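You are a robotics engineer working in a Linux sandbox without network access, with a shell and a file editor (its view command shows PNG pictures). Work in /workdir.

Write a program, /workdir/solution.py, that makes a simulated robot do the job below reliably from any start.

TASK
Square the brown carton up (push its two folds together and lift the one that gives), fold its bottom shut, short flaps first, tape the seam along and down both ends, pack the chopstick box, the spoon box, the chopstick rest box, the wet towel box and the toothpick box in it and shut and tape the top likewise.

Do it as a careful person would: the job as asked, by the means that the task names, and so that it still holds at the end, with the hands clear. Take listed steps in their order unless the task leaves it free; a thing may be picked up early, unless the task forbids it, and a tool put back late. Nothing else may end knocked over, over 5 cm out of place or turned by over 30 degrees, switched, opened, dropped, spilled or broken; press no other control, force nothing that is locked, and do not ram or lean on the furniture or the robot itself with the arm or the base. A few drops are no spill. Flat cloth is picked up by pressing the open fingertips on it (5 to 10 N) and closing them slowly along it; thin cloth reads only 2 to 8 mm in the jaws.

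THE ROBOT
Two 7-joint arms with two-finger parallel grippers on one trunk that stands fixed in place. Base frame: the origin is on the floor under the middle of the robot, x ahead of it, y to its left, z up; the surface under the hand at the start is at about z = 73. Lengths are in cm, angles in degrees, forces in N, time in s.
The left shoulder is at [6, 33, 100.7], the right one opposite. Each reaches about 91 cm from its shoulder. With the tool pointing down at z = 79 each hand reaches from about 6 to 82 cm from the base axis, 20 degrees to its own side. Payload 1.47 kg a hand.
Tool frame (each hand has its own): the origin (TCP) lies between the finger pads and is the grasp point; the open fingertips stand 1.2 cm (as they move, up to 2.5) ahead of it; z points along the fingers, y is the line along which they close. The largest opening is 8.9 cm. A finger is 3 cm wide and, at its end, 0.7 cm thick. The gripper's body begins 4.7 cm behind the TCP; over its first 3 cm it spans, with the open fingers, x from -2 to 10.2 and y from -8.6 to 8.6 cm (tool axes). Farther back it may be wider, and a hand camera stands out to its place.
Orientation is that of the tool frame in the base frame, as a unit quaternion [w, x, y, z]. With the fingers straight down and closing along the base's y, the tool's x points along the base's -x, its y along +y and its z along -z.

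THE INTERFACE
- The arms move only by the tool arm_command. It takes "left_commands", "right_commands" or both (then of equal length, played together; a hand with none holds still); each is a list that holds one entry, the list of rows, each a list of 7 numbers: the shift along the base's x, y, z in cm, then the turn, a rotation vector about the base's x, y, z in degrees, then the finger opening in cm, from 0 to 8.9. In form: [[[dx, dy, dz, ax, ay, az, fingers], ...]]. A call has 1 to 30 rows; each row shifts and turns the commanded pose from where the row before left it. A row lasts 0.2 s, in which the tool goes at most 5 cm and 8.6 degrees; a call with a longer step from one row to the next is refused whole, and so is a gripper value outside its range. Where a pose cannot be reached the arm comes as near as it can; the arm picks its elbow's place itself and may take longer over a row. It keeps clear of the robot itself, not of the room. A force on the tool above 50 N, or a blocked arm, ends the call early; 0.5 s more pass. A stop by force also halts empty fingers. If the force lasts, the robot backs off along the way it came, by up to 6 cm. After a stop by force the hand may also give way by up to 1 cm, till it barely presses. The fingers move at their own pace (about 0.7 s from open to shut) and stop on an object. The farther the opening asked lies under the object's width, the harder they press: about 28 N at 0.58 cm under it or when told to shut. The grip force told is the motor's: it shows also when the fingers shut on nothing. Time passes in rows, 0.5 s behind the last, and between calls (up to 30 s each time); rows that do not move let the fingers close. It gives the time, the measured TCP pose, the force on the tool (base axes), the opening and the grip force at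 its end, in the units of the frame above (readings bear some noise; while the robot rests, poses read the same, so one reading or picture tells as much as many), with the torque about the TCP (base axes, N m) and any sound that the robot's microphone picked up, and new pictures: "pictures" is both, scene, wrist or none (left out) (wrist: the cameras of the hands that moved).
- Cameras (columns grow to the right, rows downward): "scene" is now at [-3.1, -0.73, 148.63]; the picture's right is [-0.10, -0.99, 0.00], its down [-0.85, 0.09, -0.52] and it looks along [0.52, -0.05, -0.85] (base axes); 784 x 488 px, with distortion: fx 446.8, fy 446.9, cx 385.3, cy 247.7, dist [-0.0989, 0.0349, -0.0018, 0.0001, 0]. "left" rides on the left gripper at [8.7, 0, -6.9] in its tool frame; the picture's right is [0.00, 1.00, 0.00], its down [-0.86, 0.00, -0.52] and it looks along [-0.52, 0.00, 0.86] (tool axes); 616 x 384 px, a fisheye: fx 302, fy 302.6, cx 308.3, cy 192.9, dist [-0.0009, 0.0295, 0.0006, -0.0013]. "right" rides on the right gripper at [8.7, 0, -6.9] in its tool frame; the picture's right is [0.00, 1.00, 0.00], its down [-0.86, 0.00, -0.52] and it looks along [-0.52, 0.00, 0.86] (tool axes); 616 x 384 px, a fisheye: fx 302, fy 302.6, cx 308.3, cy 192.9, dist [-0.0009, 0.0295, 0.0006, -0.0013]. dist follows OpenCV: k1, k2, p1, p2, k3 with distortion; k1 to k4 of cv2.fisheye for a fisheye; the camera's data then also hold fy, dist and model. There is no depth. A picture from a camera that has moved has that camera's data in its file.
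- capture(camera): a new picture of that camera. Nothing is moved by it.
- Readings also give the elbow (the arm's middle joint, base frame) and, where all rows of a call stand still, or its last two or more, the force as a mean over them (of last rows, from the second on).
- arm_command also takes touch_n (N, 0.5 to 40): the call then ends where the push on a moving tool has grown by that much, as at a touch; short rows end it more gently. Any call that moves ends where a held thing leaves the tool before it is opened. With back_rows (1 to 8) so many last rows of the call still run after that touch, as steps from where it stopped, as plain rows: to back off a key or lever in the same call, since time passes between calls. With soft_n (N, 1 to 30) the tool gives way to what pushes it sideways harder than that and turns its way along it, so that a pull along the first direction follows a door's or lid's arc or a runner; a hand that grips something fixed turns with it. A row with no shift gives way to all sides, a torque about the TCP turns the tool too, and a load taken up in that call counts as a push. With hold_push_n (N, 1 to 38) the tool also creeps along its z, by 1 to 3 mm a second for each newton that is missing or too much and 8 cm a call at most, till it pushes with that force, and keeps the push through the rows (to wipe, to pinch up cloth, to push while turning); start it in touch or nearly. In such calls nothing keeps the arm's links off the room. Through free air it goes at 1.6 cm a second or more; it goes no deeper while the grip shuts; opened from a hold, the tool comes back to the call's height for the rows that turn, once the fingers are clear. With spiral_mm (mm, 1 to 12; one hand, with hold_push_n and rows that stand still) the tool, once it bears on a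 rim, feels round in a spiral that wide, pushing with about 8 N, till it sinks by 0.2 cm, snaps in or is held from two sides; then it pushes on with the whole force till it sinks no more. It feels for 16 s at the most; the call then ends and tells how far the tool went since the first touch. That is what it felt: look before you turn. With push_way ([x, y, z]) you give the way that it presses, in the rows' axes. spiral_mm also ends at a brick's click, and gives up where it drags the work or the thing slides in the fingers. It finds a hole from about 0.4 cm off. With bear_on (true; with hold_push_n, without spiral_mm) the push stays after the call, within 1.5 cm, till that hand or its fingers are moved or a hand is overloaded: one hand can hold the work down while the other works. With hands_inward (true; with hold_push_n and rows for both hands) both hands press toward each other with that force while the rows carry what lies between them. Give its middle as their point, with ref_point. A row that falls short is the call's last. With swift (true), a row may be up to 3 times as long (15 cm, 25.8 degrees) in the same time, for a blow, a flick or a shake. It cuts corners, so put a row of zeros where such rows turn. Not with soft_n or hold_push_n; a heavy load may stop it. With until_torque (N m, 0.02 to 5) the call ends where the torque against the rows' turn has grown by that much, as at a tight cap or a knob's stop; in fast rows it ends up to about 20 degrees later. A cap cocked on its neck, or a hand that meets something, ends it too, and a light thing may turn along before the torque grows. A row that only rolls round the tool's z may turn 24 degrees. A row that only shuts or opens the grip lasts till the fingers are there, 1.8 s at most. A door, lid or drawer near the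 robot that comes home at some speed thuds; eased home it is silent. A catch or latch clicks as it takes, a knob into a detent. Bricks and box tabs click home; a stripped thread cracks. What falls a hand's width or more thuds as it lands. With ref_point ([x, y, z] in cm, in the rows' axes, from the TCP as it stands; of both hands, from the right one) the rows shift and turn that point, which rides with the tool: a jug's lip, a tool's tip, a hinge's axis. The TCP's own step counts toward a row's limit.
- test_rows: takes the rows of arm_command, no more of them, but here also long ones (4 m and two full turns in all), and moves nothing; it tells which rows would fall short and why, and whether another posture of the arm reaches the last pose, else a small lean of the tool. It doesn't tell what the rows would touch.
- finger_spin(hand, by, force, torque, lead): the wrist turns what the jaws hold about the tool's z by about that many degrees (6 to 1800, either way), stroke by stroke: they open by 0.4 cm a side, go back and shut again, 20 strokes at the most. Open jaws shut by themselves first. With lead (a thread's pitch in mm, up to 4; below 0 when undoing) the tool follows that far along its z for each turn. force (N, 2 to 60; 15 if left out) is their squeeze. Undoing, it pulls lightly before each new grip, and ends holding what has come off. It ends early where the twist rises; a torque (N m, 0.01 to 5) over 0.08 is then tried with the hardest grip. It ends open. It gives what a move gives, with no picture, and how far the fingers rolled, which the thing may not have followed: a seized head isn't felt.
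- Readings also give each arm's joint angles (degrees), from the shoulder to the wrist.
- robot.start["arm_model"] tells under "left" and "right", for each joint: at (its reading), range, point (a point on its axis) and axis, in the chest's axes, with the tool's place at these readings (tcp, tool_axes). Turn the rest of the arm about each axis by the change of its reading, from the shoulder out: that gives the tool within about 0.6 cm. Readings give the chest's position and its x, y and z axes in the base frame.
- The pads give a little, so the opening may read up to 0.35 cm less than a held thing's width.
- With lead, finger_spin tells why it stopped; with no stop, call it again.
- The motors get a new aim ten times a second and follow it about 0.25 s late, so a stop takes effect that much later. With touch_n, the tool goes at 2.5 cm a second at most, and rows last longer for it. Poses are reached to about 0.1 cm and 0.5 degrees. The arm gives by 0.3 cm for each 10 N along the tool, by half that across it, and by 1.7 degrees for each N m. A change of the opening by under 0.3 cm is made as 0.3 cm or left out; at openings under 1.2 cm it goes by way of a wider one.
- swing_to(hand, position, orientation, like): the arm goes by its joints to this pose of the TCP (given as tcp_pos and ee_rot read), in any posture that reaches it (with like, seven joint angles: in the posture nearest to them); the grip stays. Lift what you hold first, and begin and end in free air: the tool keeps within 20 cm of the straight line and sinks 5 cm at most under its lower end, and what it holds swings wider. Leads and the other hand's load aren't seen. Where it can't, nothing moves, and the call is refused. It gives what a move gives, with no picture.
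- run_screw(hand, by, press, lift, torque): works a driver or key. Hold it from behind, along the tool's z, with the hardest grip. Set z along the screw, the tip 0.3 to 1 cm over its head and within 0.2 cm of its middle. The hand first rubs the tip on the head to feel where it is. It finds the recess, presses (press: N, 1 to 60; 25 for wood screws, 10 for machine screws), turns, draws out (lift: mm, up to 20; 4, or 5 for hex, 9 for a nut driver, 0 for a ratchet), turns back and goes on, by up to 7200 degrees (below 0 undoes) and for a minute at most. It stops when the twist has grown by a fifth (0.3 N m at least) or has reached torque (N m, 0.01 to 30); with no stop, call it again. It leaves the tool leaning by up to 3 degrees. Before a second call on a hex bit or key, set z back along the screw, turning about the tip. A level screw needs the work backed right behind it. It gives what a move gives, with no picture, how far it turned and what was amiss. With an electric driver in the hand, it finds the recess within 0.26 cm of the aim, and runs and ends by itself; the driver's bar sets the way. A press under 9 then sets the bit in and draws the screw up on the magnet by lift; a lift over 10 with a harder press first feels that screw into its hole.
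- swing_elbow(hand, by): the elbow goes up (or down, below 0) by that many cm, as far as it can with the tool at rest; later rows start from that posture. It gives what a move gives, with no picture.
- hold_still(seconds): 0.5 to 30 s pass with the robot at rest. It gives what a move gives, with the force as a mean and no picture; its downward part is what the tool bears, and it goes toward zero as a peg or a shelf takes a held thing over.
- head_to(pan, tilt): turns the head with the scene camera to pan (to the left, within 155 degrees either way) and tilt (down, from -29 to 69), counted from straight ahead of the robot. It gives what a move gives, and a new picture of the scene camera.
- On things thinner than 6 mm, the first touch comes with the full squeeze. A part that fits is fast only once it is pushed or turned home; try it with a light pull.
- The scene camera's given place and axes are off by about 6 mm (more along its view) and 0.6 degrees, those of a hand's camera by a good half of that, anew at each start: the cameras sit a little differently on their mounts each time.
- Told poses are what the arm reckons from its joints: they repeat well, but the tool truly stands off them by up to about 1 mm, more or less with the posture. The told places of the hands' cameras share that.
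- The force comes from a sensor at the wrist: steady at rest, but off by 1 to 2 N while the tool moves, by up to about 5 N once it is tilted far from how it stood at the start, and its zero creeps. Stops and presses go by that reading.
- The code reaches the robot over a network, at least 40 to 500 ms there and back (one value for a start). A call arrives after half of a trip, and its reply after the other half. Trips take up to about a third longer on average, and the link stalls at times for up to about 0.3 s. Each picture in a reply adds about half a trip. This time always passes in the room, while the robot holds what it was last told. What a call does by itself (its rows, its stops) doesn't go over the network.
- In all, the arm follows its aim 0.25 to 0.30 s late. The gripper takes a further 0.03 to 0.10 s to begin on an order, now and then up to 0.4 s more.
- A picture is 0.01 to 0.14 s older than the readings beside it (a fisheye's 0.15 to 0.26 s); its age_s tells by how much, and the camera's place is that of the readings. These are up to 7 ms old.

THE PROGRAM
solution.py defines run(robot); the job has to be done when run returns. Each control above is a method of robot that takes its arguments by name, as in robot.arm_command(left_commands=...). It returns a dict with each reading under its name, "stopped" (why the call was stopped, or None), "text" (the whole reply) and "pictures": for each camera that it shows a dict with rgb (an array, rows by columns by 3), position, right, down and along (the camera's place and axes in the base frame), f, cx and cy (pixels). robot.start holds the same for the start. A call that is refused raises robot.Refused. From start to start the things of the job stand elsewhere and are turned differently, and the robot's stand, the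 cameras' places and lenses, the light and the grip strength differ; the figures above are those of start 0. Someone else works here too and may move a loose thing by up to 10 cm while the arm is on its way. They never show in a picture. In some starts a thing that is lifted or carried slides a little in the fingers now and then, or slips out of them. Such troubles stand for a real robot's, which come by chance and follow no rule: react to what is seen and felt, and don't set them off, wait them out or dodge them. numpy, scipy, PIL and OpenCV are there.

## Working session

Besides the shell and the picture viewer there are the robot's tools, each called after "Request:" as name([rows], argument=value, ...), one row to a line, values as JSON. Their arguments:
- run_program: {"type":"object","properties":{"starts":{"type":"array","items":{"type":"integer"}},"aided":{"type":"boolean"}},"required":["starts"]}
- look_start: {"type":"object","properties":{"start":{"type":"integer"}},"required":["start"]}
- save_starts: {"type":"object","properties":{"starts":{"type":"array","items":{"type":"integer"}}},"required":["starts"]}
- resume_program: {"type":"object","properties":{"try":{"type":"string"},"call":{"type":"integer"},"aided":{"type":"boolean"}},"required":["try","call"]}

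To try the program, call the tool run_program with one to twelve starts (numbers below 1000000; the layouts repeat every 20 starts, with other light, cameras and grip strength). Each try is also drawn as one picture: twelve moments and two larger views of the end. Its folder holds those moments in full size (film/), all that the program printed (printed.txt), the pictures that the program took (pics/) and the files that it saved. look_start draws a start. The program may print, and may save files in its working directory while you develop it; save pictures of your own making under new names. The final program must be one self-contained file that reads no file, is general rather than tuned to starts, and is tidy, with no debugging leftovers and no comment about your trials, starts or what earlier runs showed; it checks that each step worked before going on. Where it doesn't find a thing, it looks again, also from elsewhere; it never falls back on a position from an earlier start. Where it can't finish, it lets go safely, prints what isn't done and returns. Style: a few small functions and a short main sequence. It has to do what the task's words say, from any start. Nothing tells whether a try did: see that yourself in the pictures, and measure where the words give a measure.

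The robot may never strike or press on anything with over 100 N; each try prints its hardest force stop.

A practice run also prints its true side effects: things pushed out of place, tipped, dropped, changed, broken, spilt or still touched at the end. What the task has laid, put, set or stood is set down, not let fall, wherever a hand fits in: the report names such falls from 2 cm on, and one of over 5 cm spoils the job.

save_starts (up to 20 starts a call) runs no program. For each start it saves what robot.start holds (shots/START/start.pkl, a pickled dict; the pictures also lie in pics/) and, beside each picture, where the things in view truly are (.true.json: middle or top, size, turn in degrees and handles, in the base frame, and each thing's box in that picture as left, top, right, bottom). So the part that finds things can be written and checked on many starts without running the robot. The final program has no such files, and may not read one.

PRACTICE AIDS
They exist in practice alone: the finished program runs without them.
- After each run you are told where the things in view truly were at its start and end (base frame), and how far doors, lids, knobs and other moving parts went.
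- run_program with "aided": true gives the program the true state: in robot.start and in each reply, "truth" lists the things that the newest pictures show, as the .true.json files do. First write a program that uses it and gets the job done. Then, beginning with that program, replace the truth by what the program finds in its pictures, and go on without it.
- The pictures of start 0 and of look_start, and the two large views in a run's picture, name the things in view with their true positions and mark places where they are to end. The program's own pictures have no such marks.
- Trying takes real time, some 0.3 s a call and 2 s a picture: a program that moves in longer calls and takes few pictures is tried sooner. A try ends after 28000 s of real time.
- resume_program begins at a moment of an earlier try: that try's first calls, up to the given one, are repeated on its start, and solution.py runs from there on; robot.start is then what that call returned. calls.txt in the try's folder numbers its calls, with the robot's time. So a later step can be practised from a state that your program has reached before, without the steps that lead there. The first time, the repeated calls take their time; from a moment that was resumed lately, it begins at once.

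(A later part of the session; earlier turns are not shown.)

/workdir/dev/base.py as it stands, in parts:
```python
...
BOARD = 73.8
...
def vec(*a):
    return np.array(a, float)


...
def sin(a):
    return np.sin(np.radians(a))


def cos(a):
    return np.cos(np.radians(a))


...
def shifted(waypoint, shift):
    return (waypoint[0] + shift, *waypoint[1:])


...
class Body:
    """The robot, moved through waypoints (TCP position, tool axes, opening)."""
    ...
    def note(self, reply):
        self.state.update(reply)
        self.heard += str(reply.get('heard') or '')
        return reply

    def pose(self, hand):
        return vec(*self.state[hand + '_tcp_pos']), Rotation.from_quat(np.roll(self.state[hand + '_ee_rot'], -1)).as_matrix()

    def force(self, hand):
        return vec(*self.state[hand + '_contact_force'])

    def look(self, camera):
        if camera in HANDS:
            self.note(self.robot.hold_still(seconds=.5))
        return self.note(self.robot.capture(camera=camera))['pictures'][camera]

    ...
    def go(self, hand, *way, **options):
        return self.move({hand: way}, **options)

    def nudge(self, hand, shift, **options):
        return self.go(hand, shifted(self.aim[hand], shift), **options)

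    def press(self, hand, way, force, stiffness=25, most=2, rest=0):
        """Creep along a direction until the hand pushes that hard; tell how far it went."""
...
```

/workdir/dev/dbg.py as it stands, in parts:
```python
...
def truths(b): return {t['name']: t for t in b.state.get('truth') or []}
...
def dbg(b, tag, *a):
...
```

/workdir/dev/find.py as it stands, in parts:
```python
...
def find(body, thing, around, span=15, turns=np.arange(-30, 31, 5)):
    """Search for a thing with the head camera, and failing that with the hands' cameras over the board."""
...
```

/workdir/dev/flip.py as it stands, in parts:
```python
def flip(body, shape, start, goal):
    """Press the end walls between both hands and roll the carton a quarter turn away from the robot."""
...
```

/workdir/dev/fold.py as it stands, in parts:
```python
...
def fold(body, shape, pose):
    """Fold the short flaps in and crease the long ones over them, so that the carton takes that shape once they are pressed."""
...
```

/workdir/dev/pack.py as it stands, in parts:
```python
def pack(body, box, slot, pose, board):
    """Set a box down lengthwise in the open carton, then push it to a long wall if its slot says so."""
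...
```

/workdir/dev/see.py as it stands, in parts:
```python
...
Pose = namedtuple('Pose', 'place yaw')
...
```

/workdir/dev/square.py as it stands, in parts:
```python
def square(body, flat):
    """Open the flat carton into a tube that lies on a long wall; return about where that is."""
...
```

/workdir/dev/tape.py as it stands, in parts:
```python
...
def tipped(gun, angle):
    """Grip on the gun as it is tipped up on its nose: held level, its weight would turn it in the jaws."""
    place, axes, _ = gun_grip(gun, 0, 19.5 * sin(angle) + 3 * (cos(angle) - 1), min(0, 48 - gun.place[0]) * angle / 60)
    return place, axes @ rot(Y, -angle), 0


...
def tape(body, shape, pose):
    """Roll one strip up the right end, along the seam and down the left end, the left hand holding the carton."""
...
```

```bash
cd /workdir; grep -v -E "swing|both|squeeze" runs/028_start0/printed.txt | sed -n '9,90p' | cut -c1-170; echo; grep -E "survey|angles" runs/028_start6/printed.txt | cut -c1-170 | tail -14
```

```text
   55 angles W 15.7 - 164.3 B 0.0 -0.0 0.1 0.0 T 0.0 - - 0.0 [43.7, 11.1, 74.0] -90.0 0
   70 STOP stopped in row 11 (right hand): the held thing left the tool; the commanded pose is now th
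   74 angles W - 135.0 45.0 B - -0.0 0.1 0.0 T - -0.0 0.0 0.0 [43.9, 5.2, 74.0] -90.0 0
   76 STOP stopped in row 3 (right hand): the held thing left the tool; the commanded pose is now the
   78 angles W 86.7 86.7 93.3 B - -0.0 0.2 0.0 T - - 0.0 0.0 [43.8, 5.3, 74.0] -91.0 0
   83 angles W 78.7 78.7 101.3 B 0.0 -0.0 - 0.0 T 0.0 - - 0.0 [43.8, 5.3, 74.0] -91.0 0
   83 find carton [44.2  2.7] -1.0 q 0.42 err [ 0.4 -2.6  0. ]
   89 survey carton [43.6  2.7] -0.5 q 0.35 err [-0.2 -2.6  0.5]
   AIDED
  116 down 0.14 l[48.6 15.3 88.7]F[0 1 0]w3.0 r[ 48.6 -15.3  88.8]F[ 1 -1  2]w3.0
  123 find carton [49.  0.] -5 q 0.38 err [ 0.3 -0.1 -5. ]
  130 survey carton [48.5 -0.3] 0.0 q 0.25 err [-0.2 -0.4  0. ]
  148 angles W 87.8 87.8 92.2 B 97.4 96.9 -1.8 -1.5 T 0.0 -0.0 - - [39.9, -0.1, 87.4] -89.0 90
  157 angles W 87.7 87.7 92.3 B 96.3 98.0 -1.5 -1.5 T - -0.0 - 1.8 [39.8, -0.2, 87.4] -90.0 90
  161 angles W 87.7 87.7 92.3 B 95.1 94.7 -1.5 -1.5 T 0.0 - - 1.7 [39.8, -0.2, 87.4] -90.0 90
  168 level -1.13 l[52.1 -0.4 93.1]F[0 0 3]w8.9 r[ 39.8 -12.1 103.2]F[ 0  0 14]w0.0
  173 angles W 88.3 88.3 91.7 B 93.5 93.3 60.7 -1.4 T 0.0 - - -0.3 [39.6, -0.3, 87.4] -90.0 90
  180 angles W 88.3 88.3 91.7 B 88.3 84.5 40.2 -1.4 T 0.0 -0.0 - - [39.7, -0.3, 87.4] -90.0 90
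  189 level -1.44 l[ 52.1  14.6 108.9]F[0 0 0]w8.9 r[ 57.6  -1.8 103.2]F[ 1  0 14]w0.0
  193 angles W 89.8 89.8 90.2 B 88.2 88.3 34.2 64.2 T - - -0.4 6.5 [40.5, -0.7, 87.4] -90.0 90
  198 angles W 89.6 89.6 90.4 B 86.1 86.8 34.2 40.5 T 0.0 - - 1.7 [40.1, -0.7, 87.4] -90.0 90
  217 pinned 1.92 l[48.8  6.3 94.4]F[-1 -1 20]w8.2
  217 angles W 89.9 - 90.1 B 90.0 90.0 90.3 90.3 T 0.0 - 0.1 3.1 [40.3, -0.7, 87.4] -90.0 90
  222 survey carton [49.1 -0.1] -1.0 q 0.37 err [0.  0.6 0. ]
  225 find tape gun [ 39.8 -30. ] 0 q 0.70 err None
  230 survey tape gun [ 39.5 -30. ] 0.5 q 0.46 err None
  241 grip 27.8 l[48.9  6.3 94.4]F[ 0 -1 19]w8.2 r[ 40.4 -30.1  76.8]F[ 0 -1  3]w2.2
  241 gun [ 3.8 -1.8  0.1] 0 T [0.03, 0.24, -0.1] F [0.3, -1.1, 2.6]
      moved red tape gun [44.3, -28.3, 76.7] [41.4, -28.3, 88.8] 0.0 60
  245 gun [ 3.8 -1.8  0.1] 60 T [-0.18, -0.14, 0.18] F [0.5, 1.6, -2.0]
      moved red tape gun [41.4, -28.3, 88.8] [49.0, -20.1, 100.8] 160.0 90
  255 roll [ -0.1 -14.9  -6.1]  l[48.9  6.3 94.4]F[ 0 -1 19]w8.2 r[ 48.9 -18.4 104.7]F[ 1 -2 -3]w2.2
  255 gun [ 3.9 -1.7  0. ] 90 T [0.09, 0.17, 0.24] F [1.3, -1.7, -3.0]
      moved red tape gun [49.0, -20.1, 100.8] [49.1, -12.6, 109.7] -92.0 90
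  262 roll [ -0.1 -11.2   2. ] rip, rip l[48.9  6.4 94.4]F[ 0  0 19]w8.2 r[ 49.   -9.9 113. ]F[ 1 -1 -3]w2.2
      moved red tape gun [49.1, -12.6, 109.7] [49.2, -8.5, 108.8] -91.0 90
  268 roll [ 0.1 -7.3  1.1] rip, riprip l[48.9  6.4 94.4]F[ 0  0 19]w8.2 r[ 49.1  -5.8 112.1]F[ 2 -2  4]w2.2
      moved red tape gun [49.2, -8.5, 108.8] [49.3, -3.5, 108.8] -91.0 90
  269 roll [ 0.2 -2.3  1.1] rip, ripriprip l[48.9  6.4 94.4]F[ 0  0 19]w8.2 r[ 49.2  -0.8 112. ]F[ 1 -2  4]w2.2
  271 STOP stopped in row 3 (left hand): the held thing left the tool; the commanded pose is now the 
      moved red tape gun [49.3, -3.5, 108.8] [49.5, 6.6, 108.6] -92.0 90
  278 roll [0.2 3.9 1.1] rip, ripripriprip, rip r[ 49.4  10.  111. ]F[ 1 -2  0]w2.2
      moved red tape gun [49.5, 6.6, 108.6] [49.8, 16.3, 107.3] -91.0 90
  283 roll [0.5 9.6 1.1] rip, ripripriprip, riprip, rip r[ 49.7  20.3 108.7]F[ 2 -2  4]w2.2
      moved red tape gun [49.8, 16.3, 107.3] [49.8, 20.7, 106.0] -91.0 90
  296 roll [ 0.5 14.3 -0.3] rip, ripripriprip, riprip, rip l[49.3 -3.2 95.1]F[-1  3 16]w0.0 r[ 49.8  24.6 107.5]F[ 1 -1 -3]w2.2
      moved red tape gun [49.8, 20.7, 106.0] [49.8, 21.9, 100.4] -92.0 90
  304 roll [ 0.6 15.5 -5.9] rip, ripripriprip, riprip, ripriprip l[49.3 -3.3 95.1]F[ 0  1 15]w0.0 r[ 49.8  25.8 101.9]F[ 1 -2 -4]w2.2
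      moved red tape gun [49.8, 21.9, 100.4] [43.5, -30.5, 106.7] 89.0 65
  314 roll [ -0.6 -24.4   1.1] rip, ripripriprip, riprip, ripripripsnap r[ 45.2 -32.1 110.2]F[ 1  0 -2]w2.2
      moved red tape gun [43.5, -30.5, 106.7] [43.6, -28.3, 91.0] 0.0 1
  321 gun [ 3.9 -1.7  0.1] 1 T [-0.07, 0.3, -0.02] F [0.2, 0.0, -3.9]
      moved red tape gun [43.6, -28.3, 91.0] [43.6, -28.2, 76.7] 1.0 0
  326 gun down 0.0 r[ 39.7 -30.   76.8]F[ 0  0 -4]w2.2
  328 gun [ 3.9 -1.7  0.1] 0 T [-0.02, 0.07, 0.0] F [0.5, 0.2, 0.3]
  332 find carton [52.7 -0.1] 4.0 q 0.41 err [3.7 0.7 5. ]
  338 survey carton [48.5 -0.3] -1.0 q 0.37 err [-0.5  0.6  0. ]
  342 survey carton [49.  -0.3] -0.5 q 0.35 err [-0.   0.6  0.5]
  369 down -0.09 l[48.7 15.2 83.8]F[0 0 0]w3.0 r[ 48.6 -15.3  83.8]F[1 0 0]w3.0
  375 find carton [49.  -0.6] 0 q 0.44 err [ 0.4 -0.5  0. ]
  381 survey carton [48.4  0.5] -1.0 q 0.40 err [-0.3  0.6 -1. ]
  406 down 0.24 l[48.6 15.3 84.6]F[0 1 0]w3.0 r[ 48.4 -15.2  84.7]F[ 1 -1  2]w3.0
  412 find carton [49.6 -0.6] -10 q 0.41 err [ 1.1 -0.8 -9. ]
  419 survey carton [48.7  0.8] -0.5 q 0.27 err [0.2 0.6 0.5]
  423 find chopstick box [ 47.6 -43.8] -12 q 0.67 err [0.3 0.7 2. ]
  428 survey chopstick box [ 47.1 -44.4] -13.5 q 0.55 err [-0.2  0.1  0.5]
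  436 grip r[ 47.  -44.4  77.6]F[0 0 0]w4.2
  438 STOP stopped in row 5 (right hand): the held thing left the tool; the commanded pose is now the
Traceback (most recent call last):
  File "solution.py", line 719, in run
    pack(body, box, slot, measure(body, HALF_SHUT, spot), board)
    ~~~~^^^^^^^^^^^^^^^^^^^^^^^^^^^^^^^^^^^^^^^^^^^^^^^^^^^^^^^^
  File "solution.py", line 687, in pack
    body.go(hand, *[(*w[:2], 0) for w in carry], holding=True)
    ~~~~~~~^^^^^^^^^^^^^^^^^^^^^^^^^^^^^^^^^^^^^^^^^^^^^^^^^^^
  File "solution.py", line 202, in go
    return self.move({hand: way}, **options)
           ~~~~~~~~~^^^^^^^^^^^^^^^^^^^^^^^^

   87 angles W 74.9 - 105.1 B 0.0 0.0 - 0.0 T - - - 0.0 [49.7, 16.3, 74.0] -91.0 0
   94 survey carton [50.1 11.2] -0.5 q 0.39 err [ 0.4 -5.1  0.5]
   97 survey carton [50.1 12.9] -1.0 q 0.37 err [ 0.4 -3.4  0. ]
  139 survey carton [53.5  8.5] 0.0 q 0.27 err [ 0.3 -0.5  0. ]
  158 angles W 89.1 89.1 90.9 B 98.1 95.8 0.1 0.0 T 0.0 -0.0 - - [44.4, 8.4, 87.4] -90.0 90
  167 angles W 88.6 88.6 91.4 B 97.0 96.9 0.1 0.0 T - -0.0 - 3.0 [44.3, 8.4, 87.4] -90.0 90
  171 angles W 88.6 88.6 91.4 B 96.4 95.9 0.1 0.0 T 0.0 - - 2.9 [44.3, 8.4, 87.4] -90.0 90
  182 angles W 88.7 88.7 91.2 B 95.2 94.8 61.3 0.0 T 0.0 - - 1.5 [44.2, 8.4, 87.4] -90.0 90
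  189 angles W 88.6 88.6 91.4 B 87.9 84.8 39.9 0.0 T 0.0 -0.0 - - [44.2, 8.4, 87.4] -90.0 90
  202 angles W 89.9 89.9 90.1 B 88.3 88.4 35.4 65.8 T - - -0.3 5.6 [44.9, 8.1, 87.4] -90.0 90
  206 angles W 89.9 89.9 90.1 B 86.3 86.5 35.4 39.7 T 0.0 - - 1.8 [44.3, 8.1, 87.4] -90.0 90
  223 angles W 89.9 - 90.1 B 90.0 90.0 90.3 90.3 T 0.0 - 0.2 2.6 [44.5, 8.2, 87.4] -90.0 90
  229 survey carton [53.7  8.7] -0.5 q 0.34 err [ 0.3  0.5 -0.5]
  239 survey tape gun [ 45.3 -19.6] -0.5 q 0.43 err None
```

View /workdir/runs/028_start6/film.png

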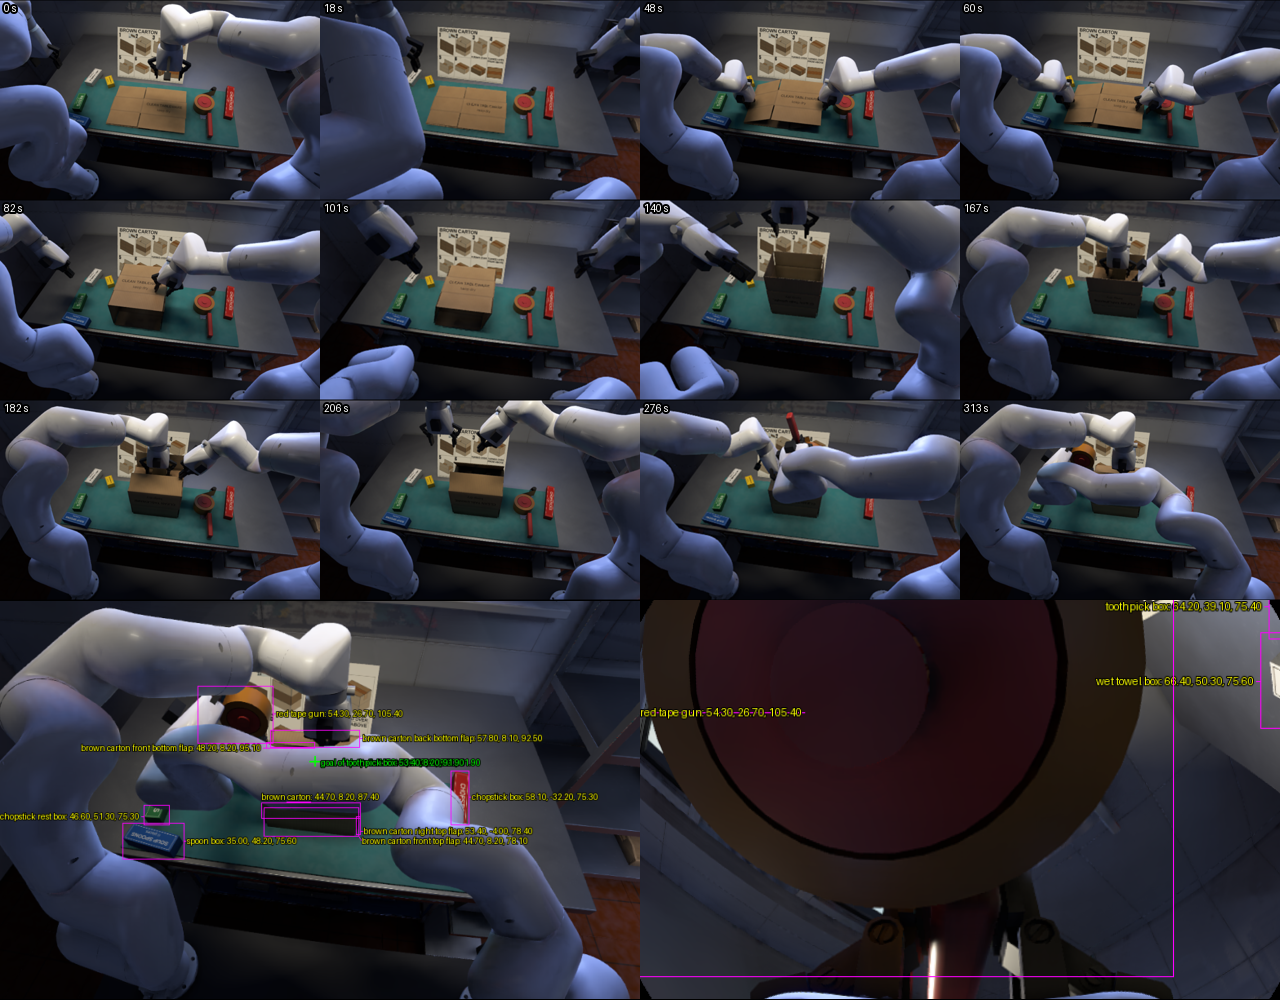

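```bash
cd /workdir; awk '$2>243 && $2<266' runs/028_start0/calls.txt | tr '\n' ';'; echo; awk '$2>245 && $2<273' runs/028_start6/calls.txt | tr '\n' ';'; echo;  awk '$2>68 && $2<84' runs/028_start1/calls.txt | tr '\n' ';'; echo; tail -8 runs/028_start0/calls.txt
cat >> dev/dbg.py <<'E'
def quiet(f):
    def g(robot):
        try: f(robot)
        except BaseException:
            import traceback; print(traceback.format_exc()[-900:])
        print(' ' * 2500)
    return g
E
cat > dev/mk.sh <<'E'
cd /workdir/dev; cat base.py see.py dbg.py find.py square.py flip.py fold.py tape.py pack.py m.py $1 > ../solution.py; echo "run = quiet(run)" >> ../solution.py
E
cat > dev/lg.sh <<'E'
# lg.sh run pattern-to-drop
for f in /workdir/runs/$1*/printed.txt; do echo "== $f"; grep -v -E "^ *$|${2:-zzzz}" $f | cut -c1-${3:-170}; done
E
```

```text
123 245.2 s arm_command;124 245.5 s capture;125 252.6 s arm_command;126 254.7 s arm_command;127 254.9 s capture;128 256.7 s arm_command;129 258.1 s arm_command;130 261.9 s arm_command;131 263.1 s arm_command;132 264.4 s arm_command;133 265.6 s arm_command;
125 247.5 s arm_command;126 249.1 s arm_command;127 249.3 s capture;128 253.3 s arm_command;129 253.5 s capture;130 260.4 s arm_command;131 261.8 s arm_command;132 262.0 s capture;133 263.7 s arm_command;134 265.0 s arm_command;135 266.1 s arm_command;136 267.0 s arm_command;137 270.6 s arm_command;138 271.8 s arm_command;
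31 70.5 s arm_command;32 71.9 s arm_command;33 75.0 s arm_command;34 80.5 s arm_command;35 80.8 s capture;
210 425.2 s swing_to
211 427.3 s arm_command
212 428.5 s hold_still
213 428.8 s capture
214 431.1 s arm_command
215 433.1 s arm_command
216 435.9 s arm_command
217 437.5 s arm_command
```

View /workdir/runs/028_start0/film.png

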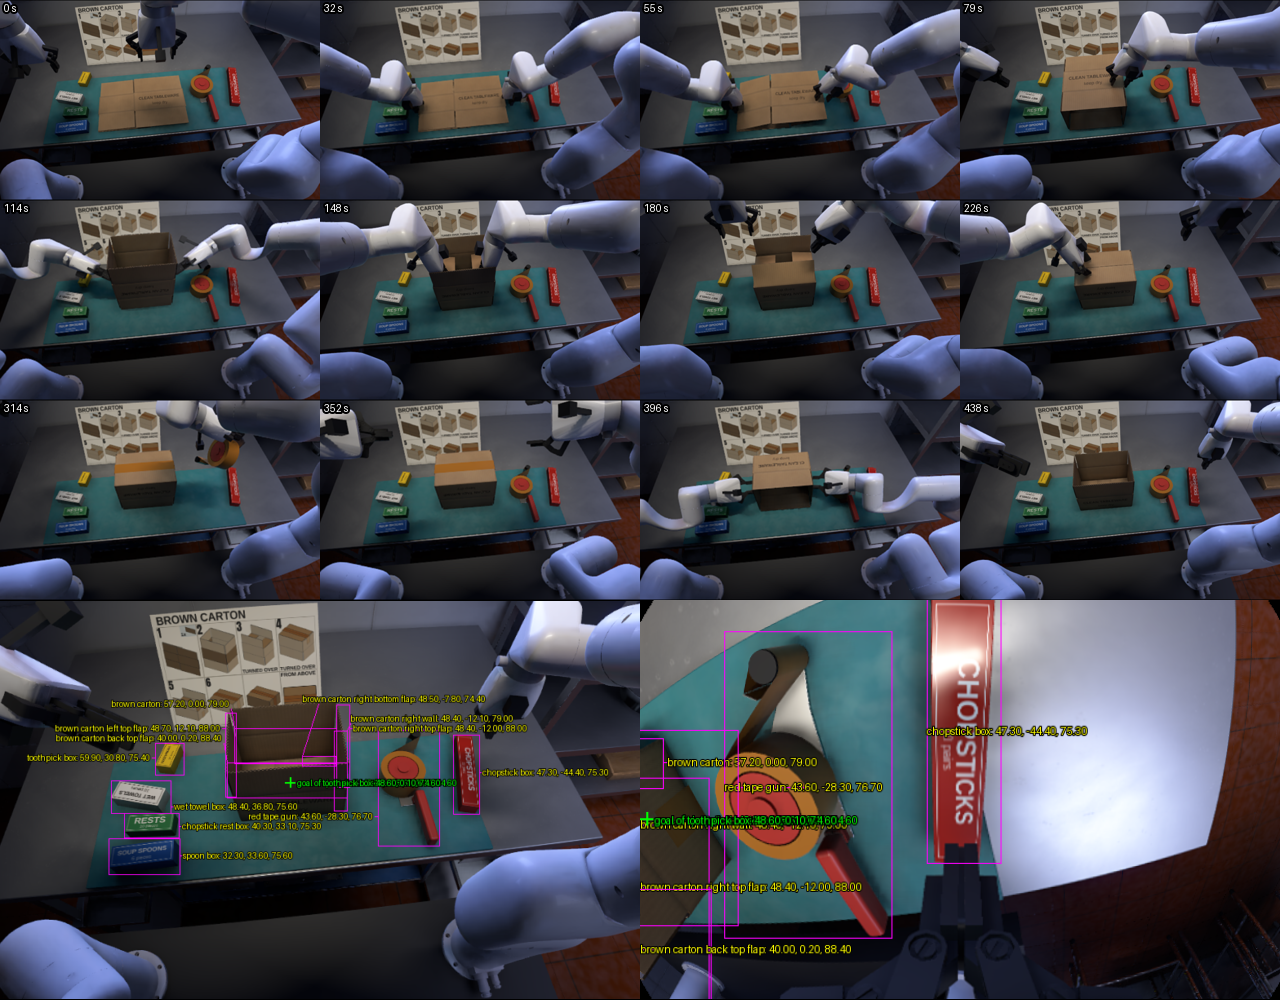

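```bash
cd /workdir; cat > dev/e1.py <<'E'


def run(robot):
    body = Body(robot); t = robot.start['t']
    body.aim['right'] = (*body.aim['right'][:2], 0)
    body.aim['left'] = (*body.aim['left'][:2], 8)
    def tip(): return body.pose('right')[0] + body.pose('right')[1] @ vec(18.25, 3.35, 0)
    if 260 < t < 275:
        sg = 1 if t < 265 else -1
        rest = body.force('right'); body.press('right', -Z, 8, 20, 2, rest)
        for k in range(11):
            body.heard = ''
            body.nudge('right', X * sg * .3 + Y * 1, step=.5)
            body.press('right', -Z, 8, 20, 1, rest)
            print(k, tip(), body.force('right') - rest, body.heard); dbg(body, 'gun')
    elif 245 < t < 252:
        p, R = body.pose('right'); gun = Pose(p - Z * 3 - R[:, 0] * .8, np.degrees(np.arctan2(R[1, 0], R[0, 0])))
        for a in (5, 10, 15, 20, 25, 30, 35, 40, 50, 60):
            body.go('right', tipped(gun, a), step=1); body.note(robot.hold_still(seconds=.5)); print(a, body.pose('right')[0][2] - BOARD, end=' '); dbg(body, 'gun')
    elif t < 100:
        body.aim['right'] = (*body.aim['right'][:2], 5)
        dbg(body, 'held'); body.note(robot.hold_still(seconds=10)); dbg(body, 'held'); dbg(body, 'angles')
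        body.go('right', *[shifted(body.aim['right'], Y * 17 * (cos(135) - cos(a)) + Z * (17 * (sin(a) - sin(135)) + 1) - Y * k) for k, a in ((.3, 125), (.6, 115), (1, 105), (1, 95))], step=1.5)
        dbg(body, 'angles')
        body.nudge('right', Z * 5 - Y * 3, step=1)
        for _ in range(3): body.note(robot.hold_still(seconds=3)); dbg(body, 'angles')
    else:
        for k in (.5, .5, 1, 2, 4, 8):
            body.nudge('right', Z * k, step=1); body.look('right'); print(body.state['right_finger_force'], body.state['right_torque'], truths(body)['chopstick box']); dbg(body, 'up')
E
sh dev/mk.sh e1.py
```

```text
(no output)
```

Request:
resume_program(try="028_start0", call=130, aided=true)

```text
start 0: the program ran to its end; ended at 287 s after 26 calls; force stops 0; side effects: ware carton back bottom is still touched; ware carton front bottom is still touched; ware gun is still touched; picture: runs/029_start0/film.png
truly, at the start (base frame, cm): brown carton middle [43.6, 10.6, 74.0], turned -90.0 degrees; chopstick box middle [47.3, -44.5, 75.3], turned 166.0 degrees; brown carton inside top [39.1, 10.6, 82.6], turned -90.0 degrees; spoon box middle [32.3, 33.6, 75.6], turned -88.0 degrees; chopstick rest box middle [40.3, 33.1, 75.3], turned -93.0 degrees; wet towel box middle [48.4, 36.8, 75.6], turned 74.0 degrees; toothpick box middle [59.9, 30.8, 75.4], turned -14.0 degrees; brown carton back bottom flap middle [34.2, -6.4, 75.0], turned to 0.0 degrees (shut 90.0, open 0.0); brown carton back wall middle [43.5, -6.4, 75.0], turned to 178.0 degrees (shut 90.0, open 0.0); teal prep board middle [44.1, 1.1, 73.4], turned -90.0 degrees; brown carton back top flap middle [52.9, -6.4, 75.0], turned to 0.0 degrees (shut 90.0, open 0.0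); brown carton left wall middle [43.6, 14.1, 74.7], turned to 2.0 degrees (shut 90.0, open 0.0); brown carton left bottom flap middle [34.6, 14.1, 74.7], turned to 0.0 degrees (shut 90.0, open 0.0); brown carton front bottom flap middle [34.2, 10.6, 74.0], turned to 0.0 degrees (shut 90.0, open 0.0); brown carton left top flap middle [52.6, 14.1, 74.7], turned to 0.0 degrees (shut 90.0, open 0.0); red tape gun middle [43.9, -28.4, 76.7], turned 0.0 degrees
truly, at the end (base frame, cm): brown carton middle [40.5, -0.5, 87.4], turned -91.0 degrees; chopstick box middle [47.3, -44.5, 75.3], turned 166.0 degrees; brown carton inside top [49.1, -0.6, 91.9], turned -91.0 degrees; spoon box middle [32.3, 33.6, 75.6], turned -88.0 degrees; chopstick rest box middle [40.3, 33.1, 75.3], turned -93.0 degrees; wet towel box middle [48.4, 36.8, 75.6], turned 74.0 degrees; toothpick box middle [59.9, 30.8, 75.4], turned -14.0 degrees; brown carton left bottom flap middle [49.2, 7.2, 92.1], turned to 90.0 degrees (shut 90.0, open 0.0); red tape gun middle [52.4, -1.8, 108.8], turned -91.0 degrees; brown carton front bottom flap middle [44.8, -0.6, 92.5], turned to 90.3 degrees (shut 90.0, open 0.0); brown carton left wall middle [49.3, 11.5, 87.4], turned to 89.8 degrees (shut 90.0, open 0.0); brown carton back bottom flap middle [53.5, -0.7, 92.5], turned to 90.3 degrees (shut 90.0, open 0.0); brown carton back wall middle [57.8, -0.8, 87.4], turned to 90.2 degrees (shut 90.0, open 0.0); brown carton left top flap middle [49.3, 11.5, 78.4], turned to 0.0 degrees (shut 90.0, open 0.0); brown carton front top flap middle [40.5, -0.5, 78.1], turned to -0.2 degrees (shut 90.0, open 0.0); brown carton back top flap middle [57.7, -0.8, 78.1], turned to 2.0 degrees (shut 90.0, open 0.0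)
truly, parts that move: brown carton back bottom flap turns from 90 (shut) to 0 (open) degrees: 0 at the start, -1.5 to 90.3 on the way, 90.3 at the end; brown carton back wall turns from 90 (shut) to 0 (open) degrees: 178 at the start, 45 to 178 on the way, 90.2 at the end; brown carton back top flap turns from 90 (shut) to 0 (open) degrees: 0 at the start, -0.6 to 6.6 on the way, 2 at the end; brown carton left wall turns from 90 (shut) to 0 (open) degrees: 2 at the start, 2 to 135 on the way, 89.8 at the end; brown carton left bottom flap turns from 90 (shut) to 0 (open) degrees: 0 at the start, 0 to 98.2 on the way, 90 at the end; brown carton front bottom flap turns from 90 (shut) to 0 (open) degrees: 0 at the start, -2 to 90.3 on the way, 90.3 at the end; brown carton left top flap turns from 90 (shut) to 0 (open) degrees: 0 at the start, 0 to 0 on the way, 0 at the end; brown carton front top flap turns from 90 (shut) to 0 (open) degrees: 0 at the start, -0.5 to 3.5 on the way, -0.2 at the end
```

Request:
resume_program(try="028_start6", call=137, aided=true)

```text
start 6: the program ran to its end; ended at 292 s after 25 calls; force stops 0; side effects: ware carton back bottom is still touched; ware carton front bottom is still touched; ware gun is still touched; picture: runs/030_start6/film.png
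truly, at the start (base frame, cm): brown carton middle [49.4, 21.0, 74.0], turned -90.0 degrees; chopstick box middle [58.1, -32.2, 75.3], turned 169.0 degrees; brown carton inside top [44.9, 21.0, 82.6], turned -90.0 degrees; spoon box middle [35.0, 48.2, 75.6], turned 82.0 degrees; chopstick rest box middle [46.6, 51.3, 75.3], turned -176.0 degrees; wet towel box middle [66.4, 50.3, 75.6], turned 169.0 degrees; toothpick box middle [64.2, 39.1, 75.4], turned -149.0 degrees; brown carton back wall middle [49.3, 4.0, 75.0], turned to 178.0 degrees (shut 90.0, open 0.0); brown carton back top flap middle [58.7, 4.0, 75.0], turned to 0.0 degrees (shut 90.0, open 0.0); brown carton back bottom flap middle [39.9, 4.1, 75.0], turned to 0.0 degrees (shut 90.0, open 0.0); teal prep board middle [49.8, 11.5, 73.4], turned -90.0 degrees; red tape gun middle [49.5, -18.0, 76.7], turned 0.0 degrees; brown carton front top flap middle [58.8, 20.9, 74.0], turned to 0.0 degrees (shut 90.0, open 0.0); brown carton front bottom flap middle [40.0, 21.1, 74.0], turned to 0.0 degrees (shut 90.0, open 0.0); brown carton left wall middle [49.4, 24.5, 74.7], turned to 2.0 degrees (shut 90.0, open 0.0); brown carton left top flap middle [58.4, 24.5, 74.7], turned to 0.0 degrees (shut 90.0, open 0.0)
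truly, at the end (base frame, cm): brown carton middle [44.7, 8.4, 87.4], turned -90.0 degrees; chopstick box middle [58.1, -32.2, 75.3], turned 169.0 degrees; brown carton inside top [53.3, 8.4, 91.9], turned -90.0 degrees; spoon box middle [35.0, 48.2, 75.6], turned 82.0 degrees; chopstick rest box middle [46.6, 51.3, 75.3], turned -176.0 degrees; wet towel box middle [66.4, 50.3, 75.6], turned 169.0 degrees; toothpick box middle [64.2, 39.1, 75.4], turned -149.0 degrees; brown carton left bottom flap middle [53.4, 16.2, 92.1], turned to 90.0 degrees (shut 90.0, open 0.0); red tape gun middle [50.8, 7.1, 108.9], turned -73.0 degrees; brown carton back bottom flap middle [57.7, 8.3, 92.5], turned to 90.3 degrees (shut 90.0, open 0.0); brown carton left wall middle [53.4, 20.5, 87.4], turned to 89.9 degrees (shut 90.0, open 0.0); brown carton front bottom flap middle [49.0, 8.4, 92.5], turned to 90.3 degrees (shut 90.0, open 0.0); brown carton back wall middle [62.0, 8.3, 87.4], turned to 90.2 degrees (shut 90.0, open 0.0); brown carton right bottom flap middle [53.3, 0.5, 92.1], turned to 90.0 degrees (shut 90.0, open 0.0); brown carton left top flap middle [53.4, 20.5, 78.4], turned to 0.0 degrees (shut 90.0, open 0.0); brown carton back top flap middle [61.9, 8.3, 78.1], turned to 1.6 degrees (shut 90.0, open 0.0)
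truly, parts that move: brown carton back wall turns from 90 (shut) to 0 (open) degrees: 178 at the start, 45 to 178 on the way, 90.2 at the end; brown carton back top flap turns from 90 (shut) to 0 (open) degrees: 0 at the start, 0 to 5.6 on the way, 1.6 at the end; brown carton back bottom flap turns from 90 (shut) to 0 (open) degrees: 0 at the start, 0 to 90.3 on the way, 90.3 at the end; brown carton front top flap turns from 90 (shut) to 0 (open) degrees: 0 at the start, -0.5 to 2.7 on the way, -0 at the end; brown carton front bottom flap turns from 90 (shut) to 0 (open) degrees: 0 at the start, 0 to 90.3 on the way, 90.3 at the end; brown carton left wall turns from 90 (shut) to 0 (open) degrees: 2 at the start, 2 to 135 on the way, 89.9 at the end; brown carton left top flap turns from 90 (shut) to 0 (open) degrees: 0 at the start, 0 to 0 on the way, 0 at the end; brown carton left bottom flap turns from 90 (shut) to 0 (open) degrees: 0 at the start, 0 to 99.2 on the way, 90 at the end
```

Request:
resume_program(try="028_start6", call=126, aided=true)

```text
start 6: the program ran to its end; ended at 277 s after 30 calls; force stops 0; side effects: ware carton back bottom is still touched; ware carton front bottom is still touched; ware gun is still touched; picture: runs/031_start6/film.png
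truly, at the start (base frame, cm): brown carton middle [49.4, 21.0, 74.0], turned -90.0 degrees; chopstick box middle [58.1, -32.2, 75.3], turned 169.0 degrees; brown carton inside top [44.9, 21.0, 82.6], turned -90.0 degrees; spoon box middle [35.0, 48.2, 75.6], turned 82.0 degrees; chopstick rest box middle [46.6, 51.3, 75.3], turned -176.0 degrees; wet towel box middle [66.4, 50.3, 75.6], turned 169.0 degrees; toothpick box middle [64.2, 39.1, 75.4], turned -149.0 degrees; brown carton back wall middle [49.3, 4.0, 75.0], turned to 178.0 degrees (shut 90.0, open 0.0); brown carton back top flap middle [58.7, 4.0, 75.0], turned to 0.0 degrees (shut 90.0, open 0.0); brown carton back bottom flap middle [39.9, 4.1, 75.0], turned to 0.0 degrees (shut 90.0, open 0.0); teal prep board middle [49.8, 11.5, 73.4], turned -90.0 degrees; red tape gun middle [49.5, -18.0, 76.7], turned 0.0 degrees; brown carton front top flap middle [58.8, 20.9, 74.0], turned to 0.0 degrees (shut 90.0, open 0.0); brown carton front bottom flap middle [40.0, 21.1, 74.0], turned to 0.0 degrees (shut 90.0, open 0.0); brown carton left wall middle [49.4, 24.5, 74.7], turned to 2.0 degrees (shut 90.0, open 0.0); brown carton left top flap middle [58.4, 24.5, 74.7], turned to 0.0 degrees (shut 90.0, open 0.0)
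truly, at the end (base frame, cm): brown carton middle [44.7, 8.3, 87.4], turned -90.0 degrees; chopstick box middle [58.1, -32.2, 75.3], turned 169.0 degrees; brown carton inside top [53.3, 8.3, 91.9], turned -90.0 degrees; spoon box middle [35.0, 48.2, 75.6], turned 82.0 degrees; chopstick rest box middle [46.6, 51.3, 75.3], turned -176.0 degrees; wet towel box middle [66.4, 50.3, 75.6], turned 169.0 degrees; toothpick box middle [64.2, 39.1, 75.4], turned -149.0 degrees; brown carton left bottom flap middle [53.4, 16.1, 92.1], turned to 90.0 degrees (shut 90.0, open 0.0); red tape gun middle [47.1, -17.8, 88.5], turned 0.0 degrees; brown carton back bottom flap middle [57.7, 8.2, 92.5], turned to 90.3 degrees (shut 90.0, open 0.0); brown carton left wall middle [53.4, 20.4, 87.4], turned to 89.9 degrees (shut 90.0, open 0.0); brown carton front bottom flap middle [49.0, 8.3, 92.5], turned to 90.3 degrees (shut 90.0, open 0.0); brown carton back wall middle [62.0, 8.2, 87.4], turned to 90.1 degrees (shut 90.0, open 0.0); brown carton right bottom flap middle [53.3, 0.4, 92.1], turned to 90.0 degrees (shut 90.0, open 0.0); brown carton left top flap middle [53.4, 20.4, 78.4], turned to 0.0 degrees (shut 90.0, open 0.0); brown carton right wall middle [53.3, -3.9, 87.4], turned to 89.9 degrees (shut 90.0, open 0.0)
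truly, parts that move: brown carton back wall turns from 90 (shut) to 0 (open) degrees: 178 at the start, 45 to 178 on the way, 90.1 at the end; brown carton back top flap turns from 90 (shut) to 0 (open) degrees: 0 at the start, 0 to 5.6 on the way, 1.9 at the end; brown carton back bottom flap turns from 90 (shut) to 0 (open) degrees: 0 at the start, 0 to 90.3 on the way, 90.3 at the end; brown carton front top flap turns from 90 (shut) to 0 (open) degrees: 0 at the start, -0.5 to 2.7 on the way, -0.3 at the end; brown carton front bottom flap turns from 90 (shut) to 0 (open) degrees: 0 at the start, 0 to 90.3 on the way, 90.3 at the end; brown carton left wall turns from 90 (shut) to 0 (open) degrees: 2 at the start, 2 to 135 on the way, 89.9 at the end; brown carton left top flap turns from 90 (shut) to 0 (open) degrees: 0 at the start, 0 to 0 on the way, 0 at the end; brown carton left bottom flap turns from 90 (shut) to 0 (open) degrees: 0 at the start, 0 to 99.2 on the way, 90 at the end
```

Request:
resume_program(try="028_start1", call=34, aided=true)

```text
start 1: the program ran to its end; ended at 111 s after 11 calls; force stops 0; side effects: none; picture: runs/032_start1/film.png
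truly, at the start (base frame, cm): brown carton middle [65.5, 10.5, 74.0], turned -90.0 degrees; chopstick box middle [70.1, -44.4, 75.3], turned 146.0 degrees; brown carton inside top [61.0, 10.6, 82.6], turned -90.0 degrees; spoon box middle [54.4, 33.6, 75.6], turned -88.0 degrees; chopstick rest box middle [62.4, 33.0, 75.3], turned -93.0 degrees; wet towel box middle [70.4, 33.5, 75.6], turned -89.0 degrees; toothpick box middle [78.6, 37.1, 75.4], turned -168.0 degrees; brown carton back bottom flap middle [56.0, -6.4, 75.0], turned to 0.0 degrees (shut 90.0, open 0.0); brown carton right bottom flap middle [56.3, -9.9, 74.3], turned to -0.0 degrees (shut 90.0, open 0.0); brown carton back wall middle [65.3, -6.5, 75.0], turned to 178.0 degrees (shut 90.0, open 0.0); red tape gun middle [65.5, -28.5, 76.7], turned 0.0 degrees; teal prep board middle [65.9, 1.0, 73.4], turned -90.0 degrees; brown carton front bottom flap middle [56.1, 10.6, 74.0], turned to 0.0 degrees (shut 90.0, open 0.0); brown carton back top flap middle [74.7, -6.6, 75.0], turned to 0.0 degrees (shut 90.0, open 0.0); brown carton left bottom flap middle [56.5, 14.1, 74.7], turned to 0.0 degrees (shut 90.0, open 0.0); brown carton left wall middle [65.5, 14.0, 74.7], turned to 2.0 degrees (shut 90.0, open 0.0)
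truly, at the end (base frame, cm): brown carton middle [66.1, 6.5, 74.0], turned -91.0 degrees; chopstick box middle [70.1, -44.4, 75.3], turned 146.0 degrees; brown carton inside top [61.6, 6.6, 82.6], turned -91.0 degrees; spoon box middle [54.4, 33.6, 75.6], turned -88.0 degrees; chopstick rest box middle [62.4, 33.1, 75.3], turned -93.0 degrees; wet towel box middle [70.4, 33.5, 75.6], turned -89.0 degrees; toothpick box middle [78.6, 37.1, 75.4], turned -168.0 degrees; brown carton right wall middle [65.8, -5.2, 82.7], turned to 93.4 degrees (shut 90.0, open 0.0); brown carton right bottom flap middle [56.8, -5.0, 82.6], turned to -0.0 degrees (shut 90.0, open 0.0); brown carton back wall middle [66.1, 7.5, 91.3], turned to 86.6 degrees (shut 90.0, open 0.0); brown carton back bottom flap middle [56.7, 7.7, 91.3], turned to 0.0 degrees (shut 90.0, open 0.0); brown carton right top flap middle [74.8, -5.4, 82.6], turned to -0.0 degrees (shut 90.0, open 0.0); brown carton back top flap middle [75.5, 7.3, 91.3], turned to 0.0 degrees (shut 90.0, open 0.0); brown carton left wall middle [66.4, 19.2, 82.6], turned to 93.4 degrees (shut 90.0, open 0.0); brown carton left bottom flap middle [57.4, 19.4, 82.6], turned to 0.0 degrees (shut 90.0, open 0.0); teal prep board middle [65.9, 1.0, 73.4], turned -90.0 degrees
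truly, parts that move: brown carton back bottom flap turns from 90 (shut) to 0 (open) degrees: 0 at the start, 0 to 0 on the way, 0 at the end; brown carton right bottom flap turns from 90 (shut) to 0 (open) degrees: -0 at the start, -0 to -0 on the way, -0 at the end; brown carton back wall turns from 90 (shut) to 0 (open) degrees: 178 at the start, 45 to 178 on the way, 86.6 at the end; brown carton front bottom flap turns from 90 (shut) to 0 (open) degrees: 0 at the start, 0 to 0.4 on the way, 0.4 at the end; brown carton back top flap turns from 90 (shut) to 0 (open) degrees: 0 at the start, 0 to 0 on the way, 0 at the end; brown carton left bottom flap turns from 90 (shut) to 0 (open) degrees: 0 at the start, 0 to 0 on the way, 0 at the end; brown carton left wall turns from 90 (shut) to 0 (open) degrees: 2 at the start, 2 to 135 on the way, 93.4 at the end; brown carton front top flap turns from 90 (shut) to 0 (open) degrees: 0 at the start, 0 to 0 on the way, 0 at the end
```

Request:
resume_program(try="028_start0", call=216, aided=true)

```text
start 0: the program ran to its end; ended at 455 s after 18 calls; force stops 0; side effects: ware chopsticks is still touched; picture: runs/033_start0/film.png
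truly, at the start (base frame, cm): brown carton middle [43.6, 10.6, 74.0], turned -90.0 degrees; chopstick box middle [47.3, -44.5, 75.3], turned 166.0 degrees; brown carton inside top [39.1, 10.6, 82.6], turned -90.0 degrees; spoon box middle [32.3, 33.6, 75.6], turned -88.0 degrees; chopstick rest box middle [40.3, 33.1, 75.3], turned -93.0 degrees; wet towel box middle [48.4, 36.8, 75.6], turned 74.0 degrees; toothpick box middle [59.9, 30.8, 75.4], turned -14.0 degrees; brown carton back bottom flap middle [34.2, -6.4, 75.0], turned to 0.0 degrees (shut 90.0, open 0.0); brown carton back wall middle [43.5, -6.4, 75.0], turned to 178.0 degrees (shut 90.0, open 0.0); teal prep board middle [44.1, 1.1, 73.4], turned -90.0 degrees; brown carton back top flap middle [52.9, -6.4, 75.0], turned to 0.0 degrees (shut 90.0, open 0.0); brown carton left wall middle [43.6, 14.1, 74.7], turned to 2.0 degrees (shut 90.0, open 0.0); brown carton left bottom flap middle [34.6, 14.1, 74.7], turned to 0.0 degrees (shut 90.0, open 0.0); brown carton front bottom flap middle [34.2, 10.6, 74.0], turned to 0.0 degrees (shut 90.0, open 0.0); brown carton left top flap middle [52.6, 14.1, 74.7], turned to 0.0 degrees (shut 90.0, open 0.0); red tape gun middle [43.9, -28.4, 76.7], turned 0.0 degrees
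truly, at the end (base frame, cm): brown carton middle [57.2, 0.0, 79.0], turned -91.0 degrees; chopstick box middle [47.3, -44.5, 91.4], turned 167.0 degrees; spoon box middle [32.3, 33.6, 75.6], turned -88.0 degrees; chopstick rest box middle [40.3, 33.1, 75.3], turned -93.0 degrees; wet towel box middle [48.4, 36.8, 75.6], turned 74.0 degrees; toothpick box middle [59.9, 30.8, 75.4], turned -14.0 degrees; red tape gun middle [43.6, -28.3, 76.7], turned 1.0 degrees; brown carton right top flap middle [48.4, -12.0, 88.0], turned to 1.5 degrees (shut 90.0, open 0.0); brown carton right wall middle [48.4, -12.1, 79.0], turned to 89.8 degrees (shut 90.0, open 0.0); brown carton back top flap middle [40.0, 0.2, 88.4], turned to 1.2 degrees (shut 90.0, open 0.0); brown carton right bottom flap middle [48.5, -7.8, 74.4], turned to 89.9 degrees (shut 90.0, open 0.0); brown carton left top flap middle [48.7, 12.1, 88.0], turned to 1.5 degrees (shut 90.0, open 0.0)
truly, parts that move: brown carton back bottom flap turns from 90 (shut) to 0 (open) degrees: 0 at the start, 0 to 90.3 on the way, 90.1 at the end; brown carton back wall turns from 90 (shut) to 0 (open) degrees: 178 at the start, 90.2 to 178 on the way, 90.2 at the end; brown carton back top flap turns from 90 (shut) to 0 (open) degrees: 0 at the start, 0 to 1.2 on the way, 1.2 at the end; brown carton left wall turns from 90 (shut) to 0 (open) degrees: 2 at the start, 2 to 89.9 on the way, 89.8 at the end; brown carton left bottom flap turns from 90 (shut) to 0 (open) degrees: 0 at the start, 0 to 90 on the way, 89.9 at the end; brown carton front bottom flap turns from 90 (shut) to 0 (open) degrees: 0 at the start, 0 to 90.3 on the way, 90.1 at the end; brown carton left top flap turns from 90 (shut) to 0 (open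) degrees: 0 at the start, 0 to 3 on the way, 1.5 at the end; brown carton right bottom flap turns from 90 (shut) to 0 (open) degrees: 90 at the start, 89.9 to 90 on the way, 89.9 at the end
```

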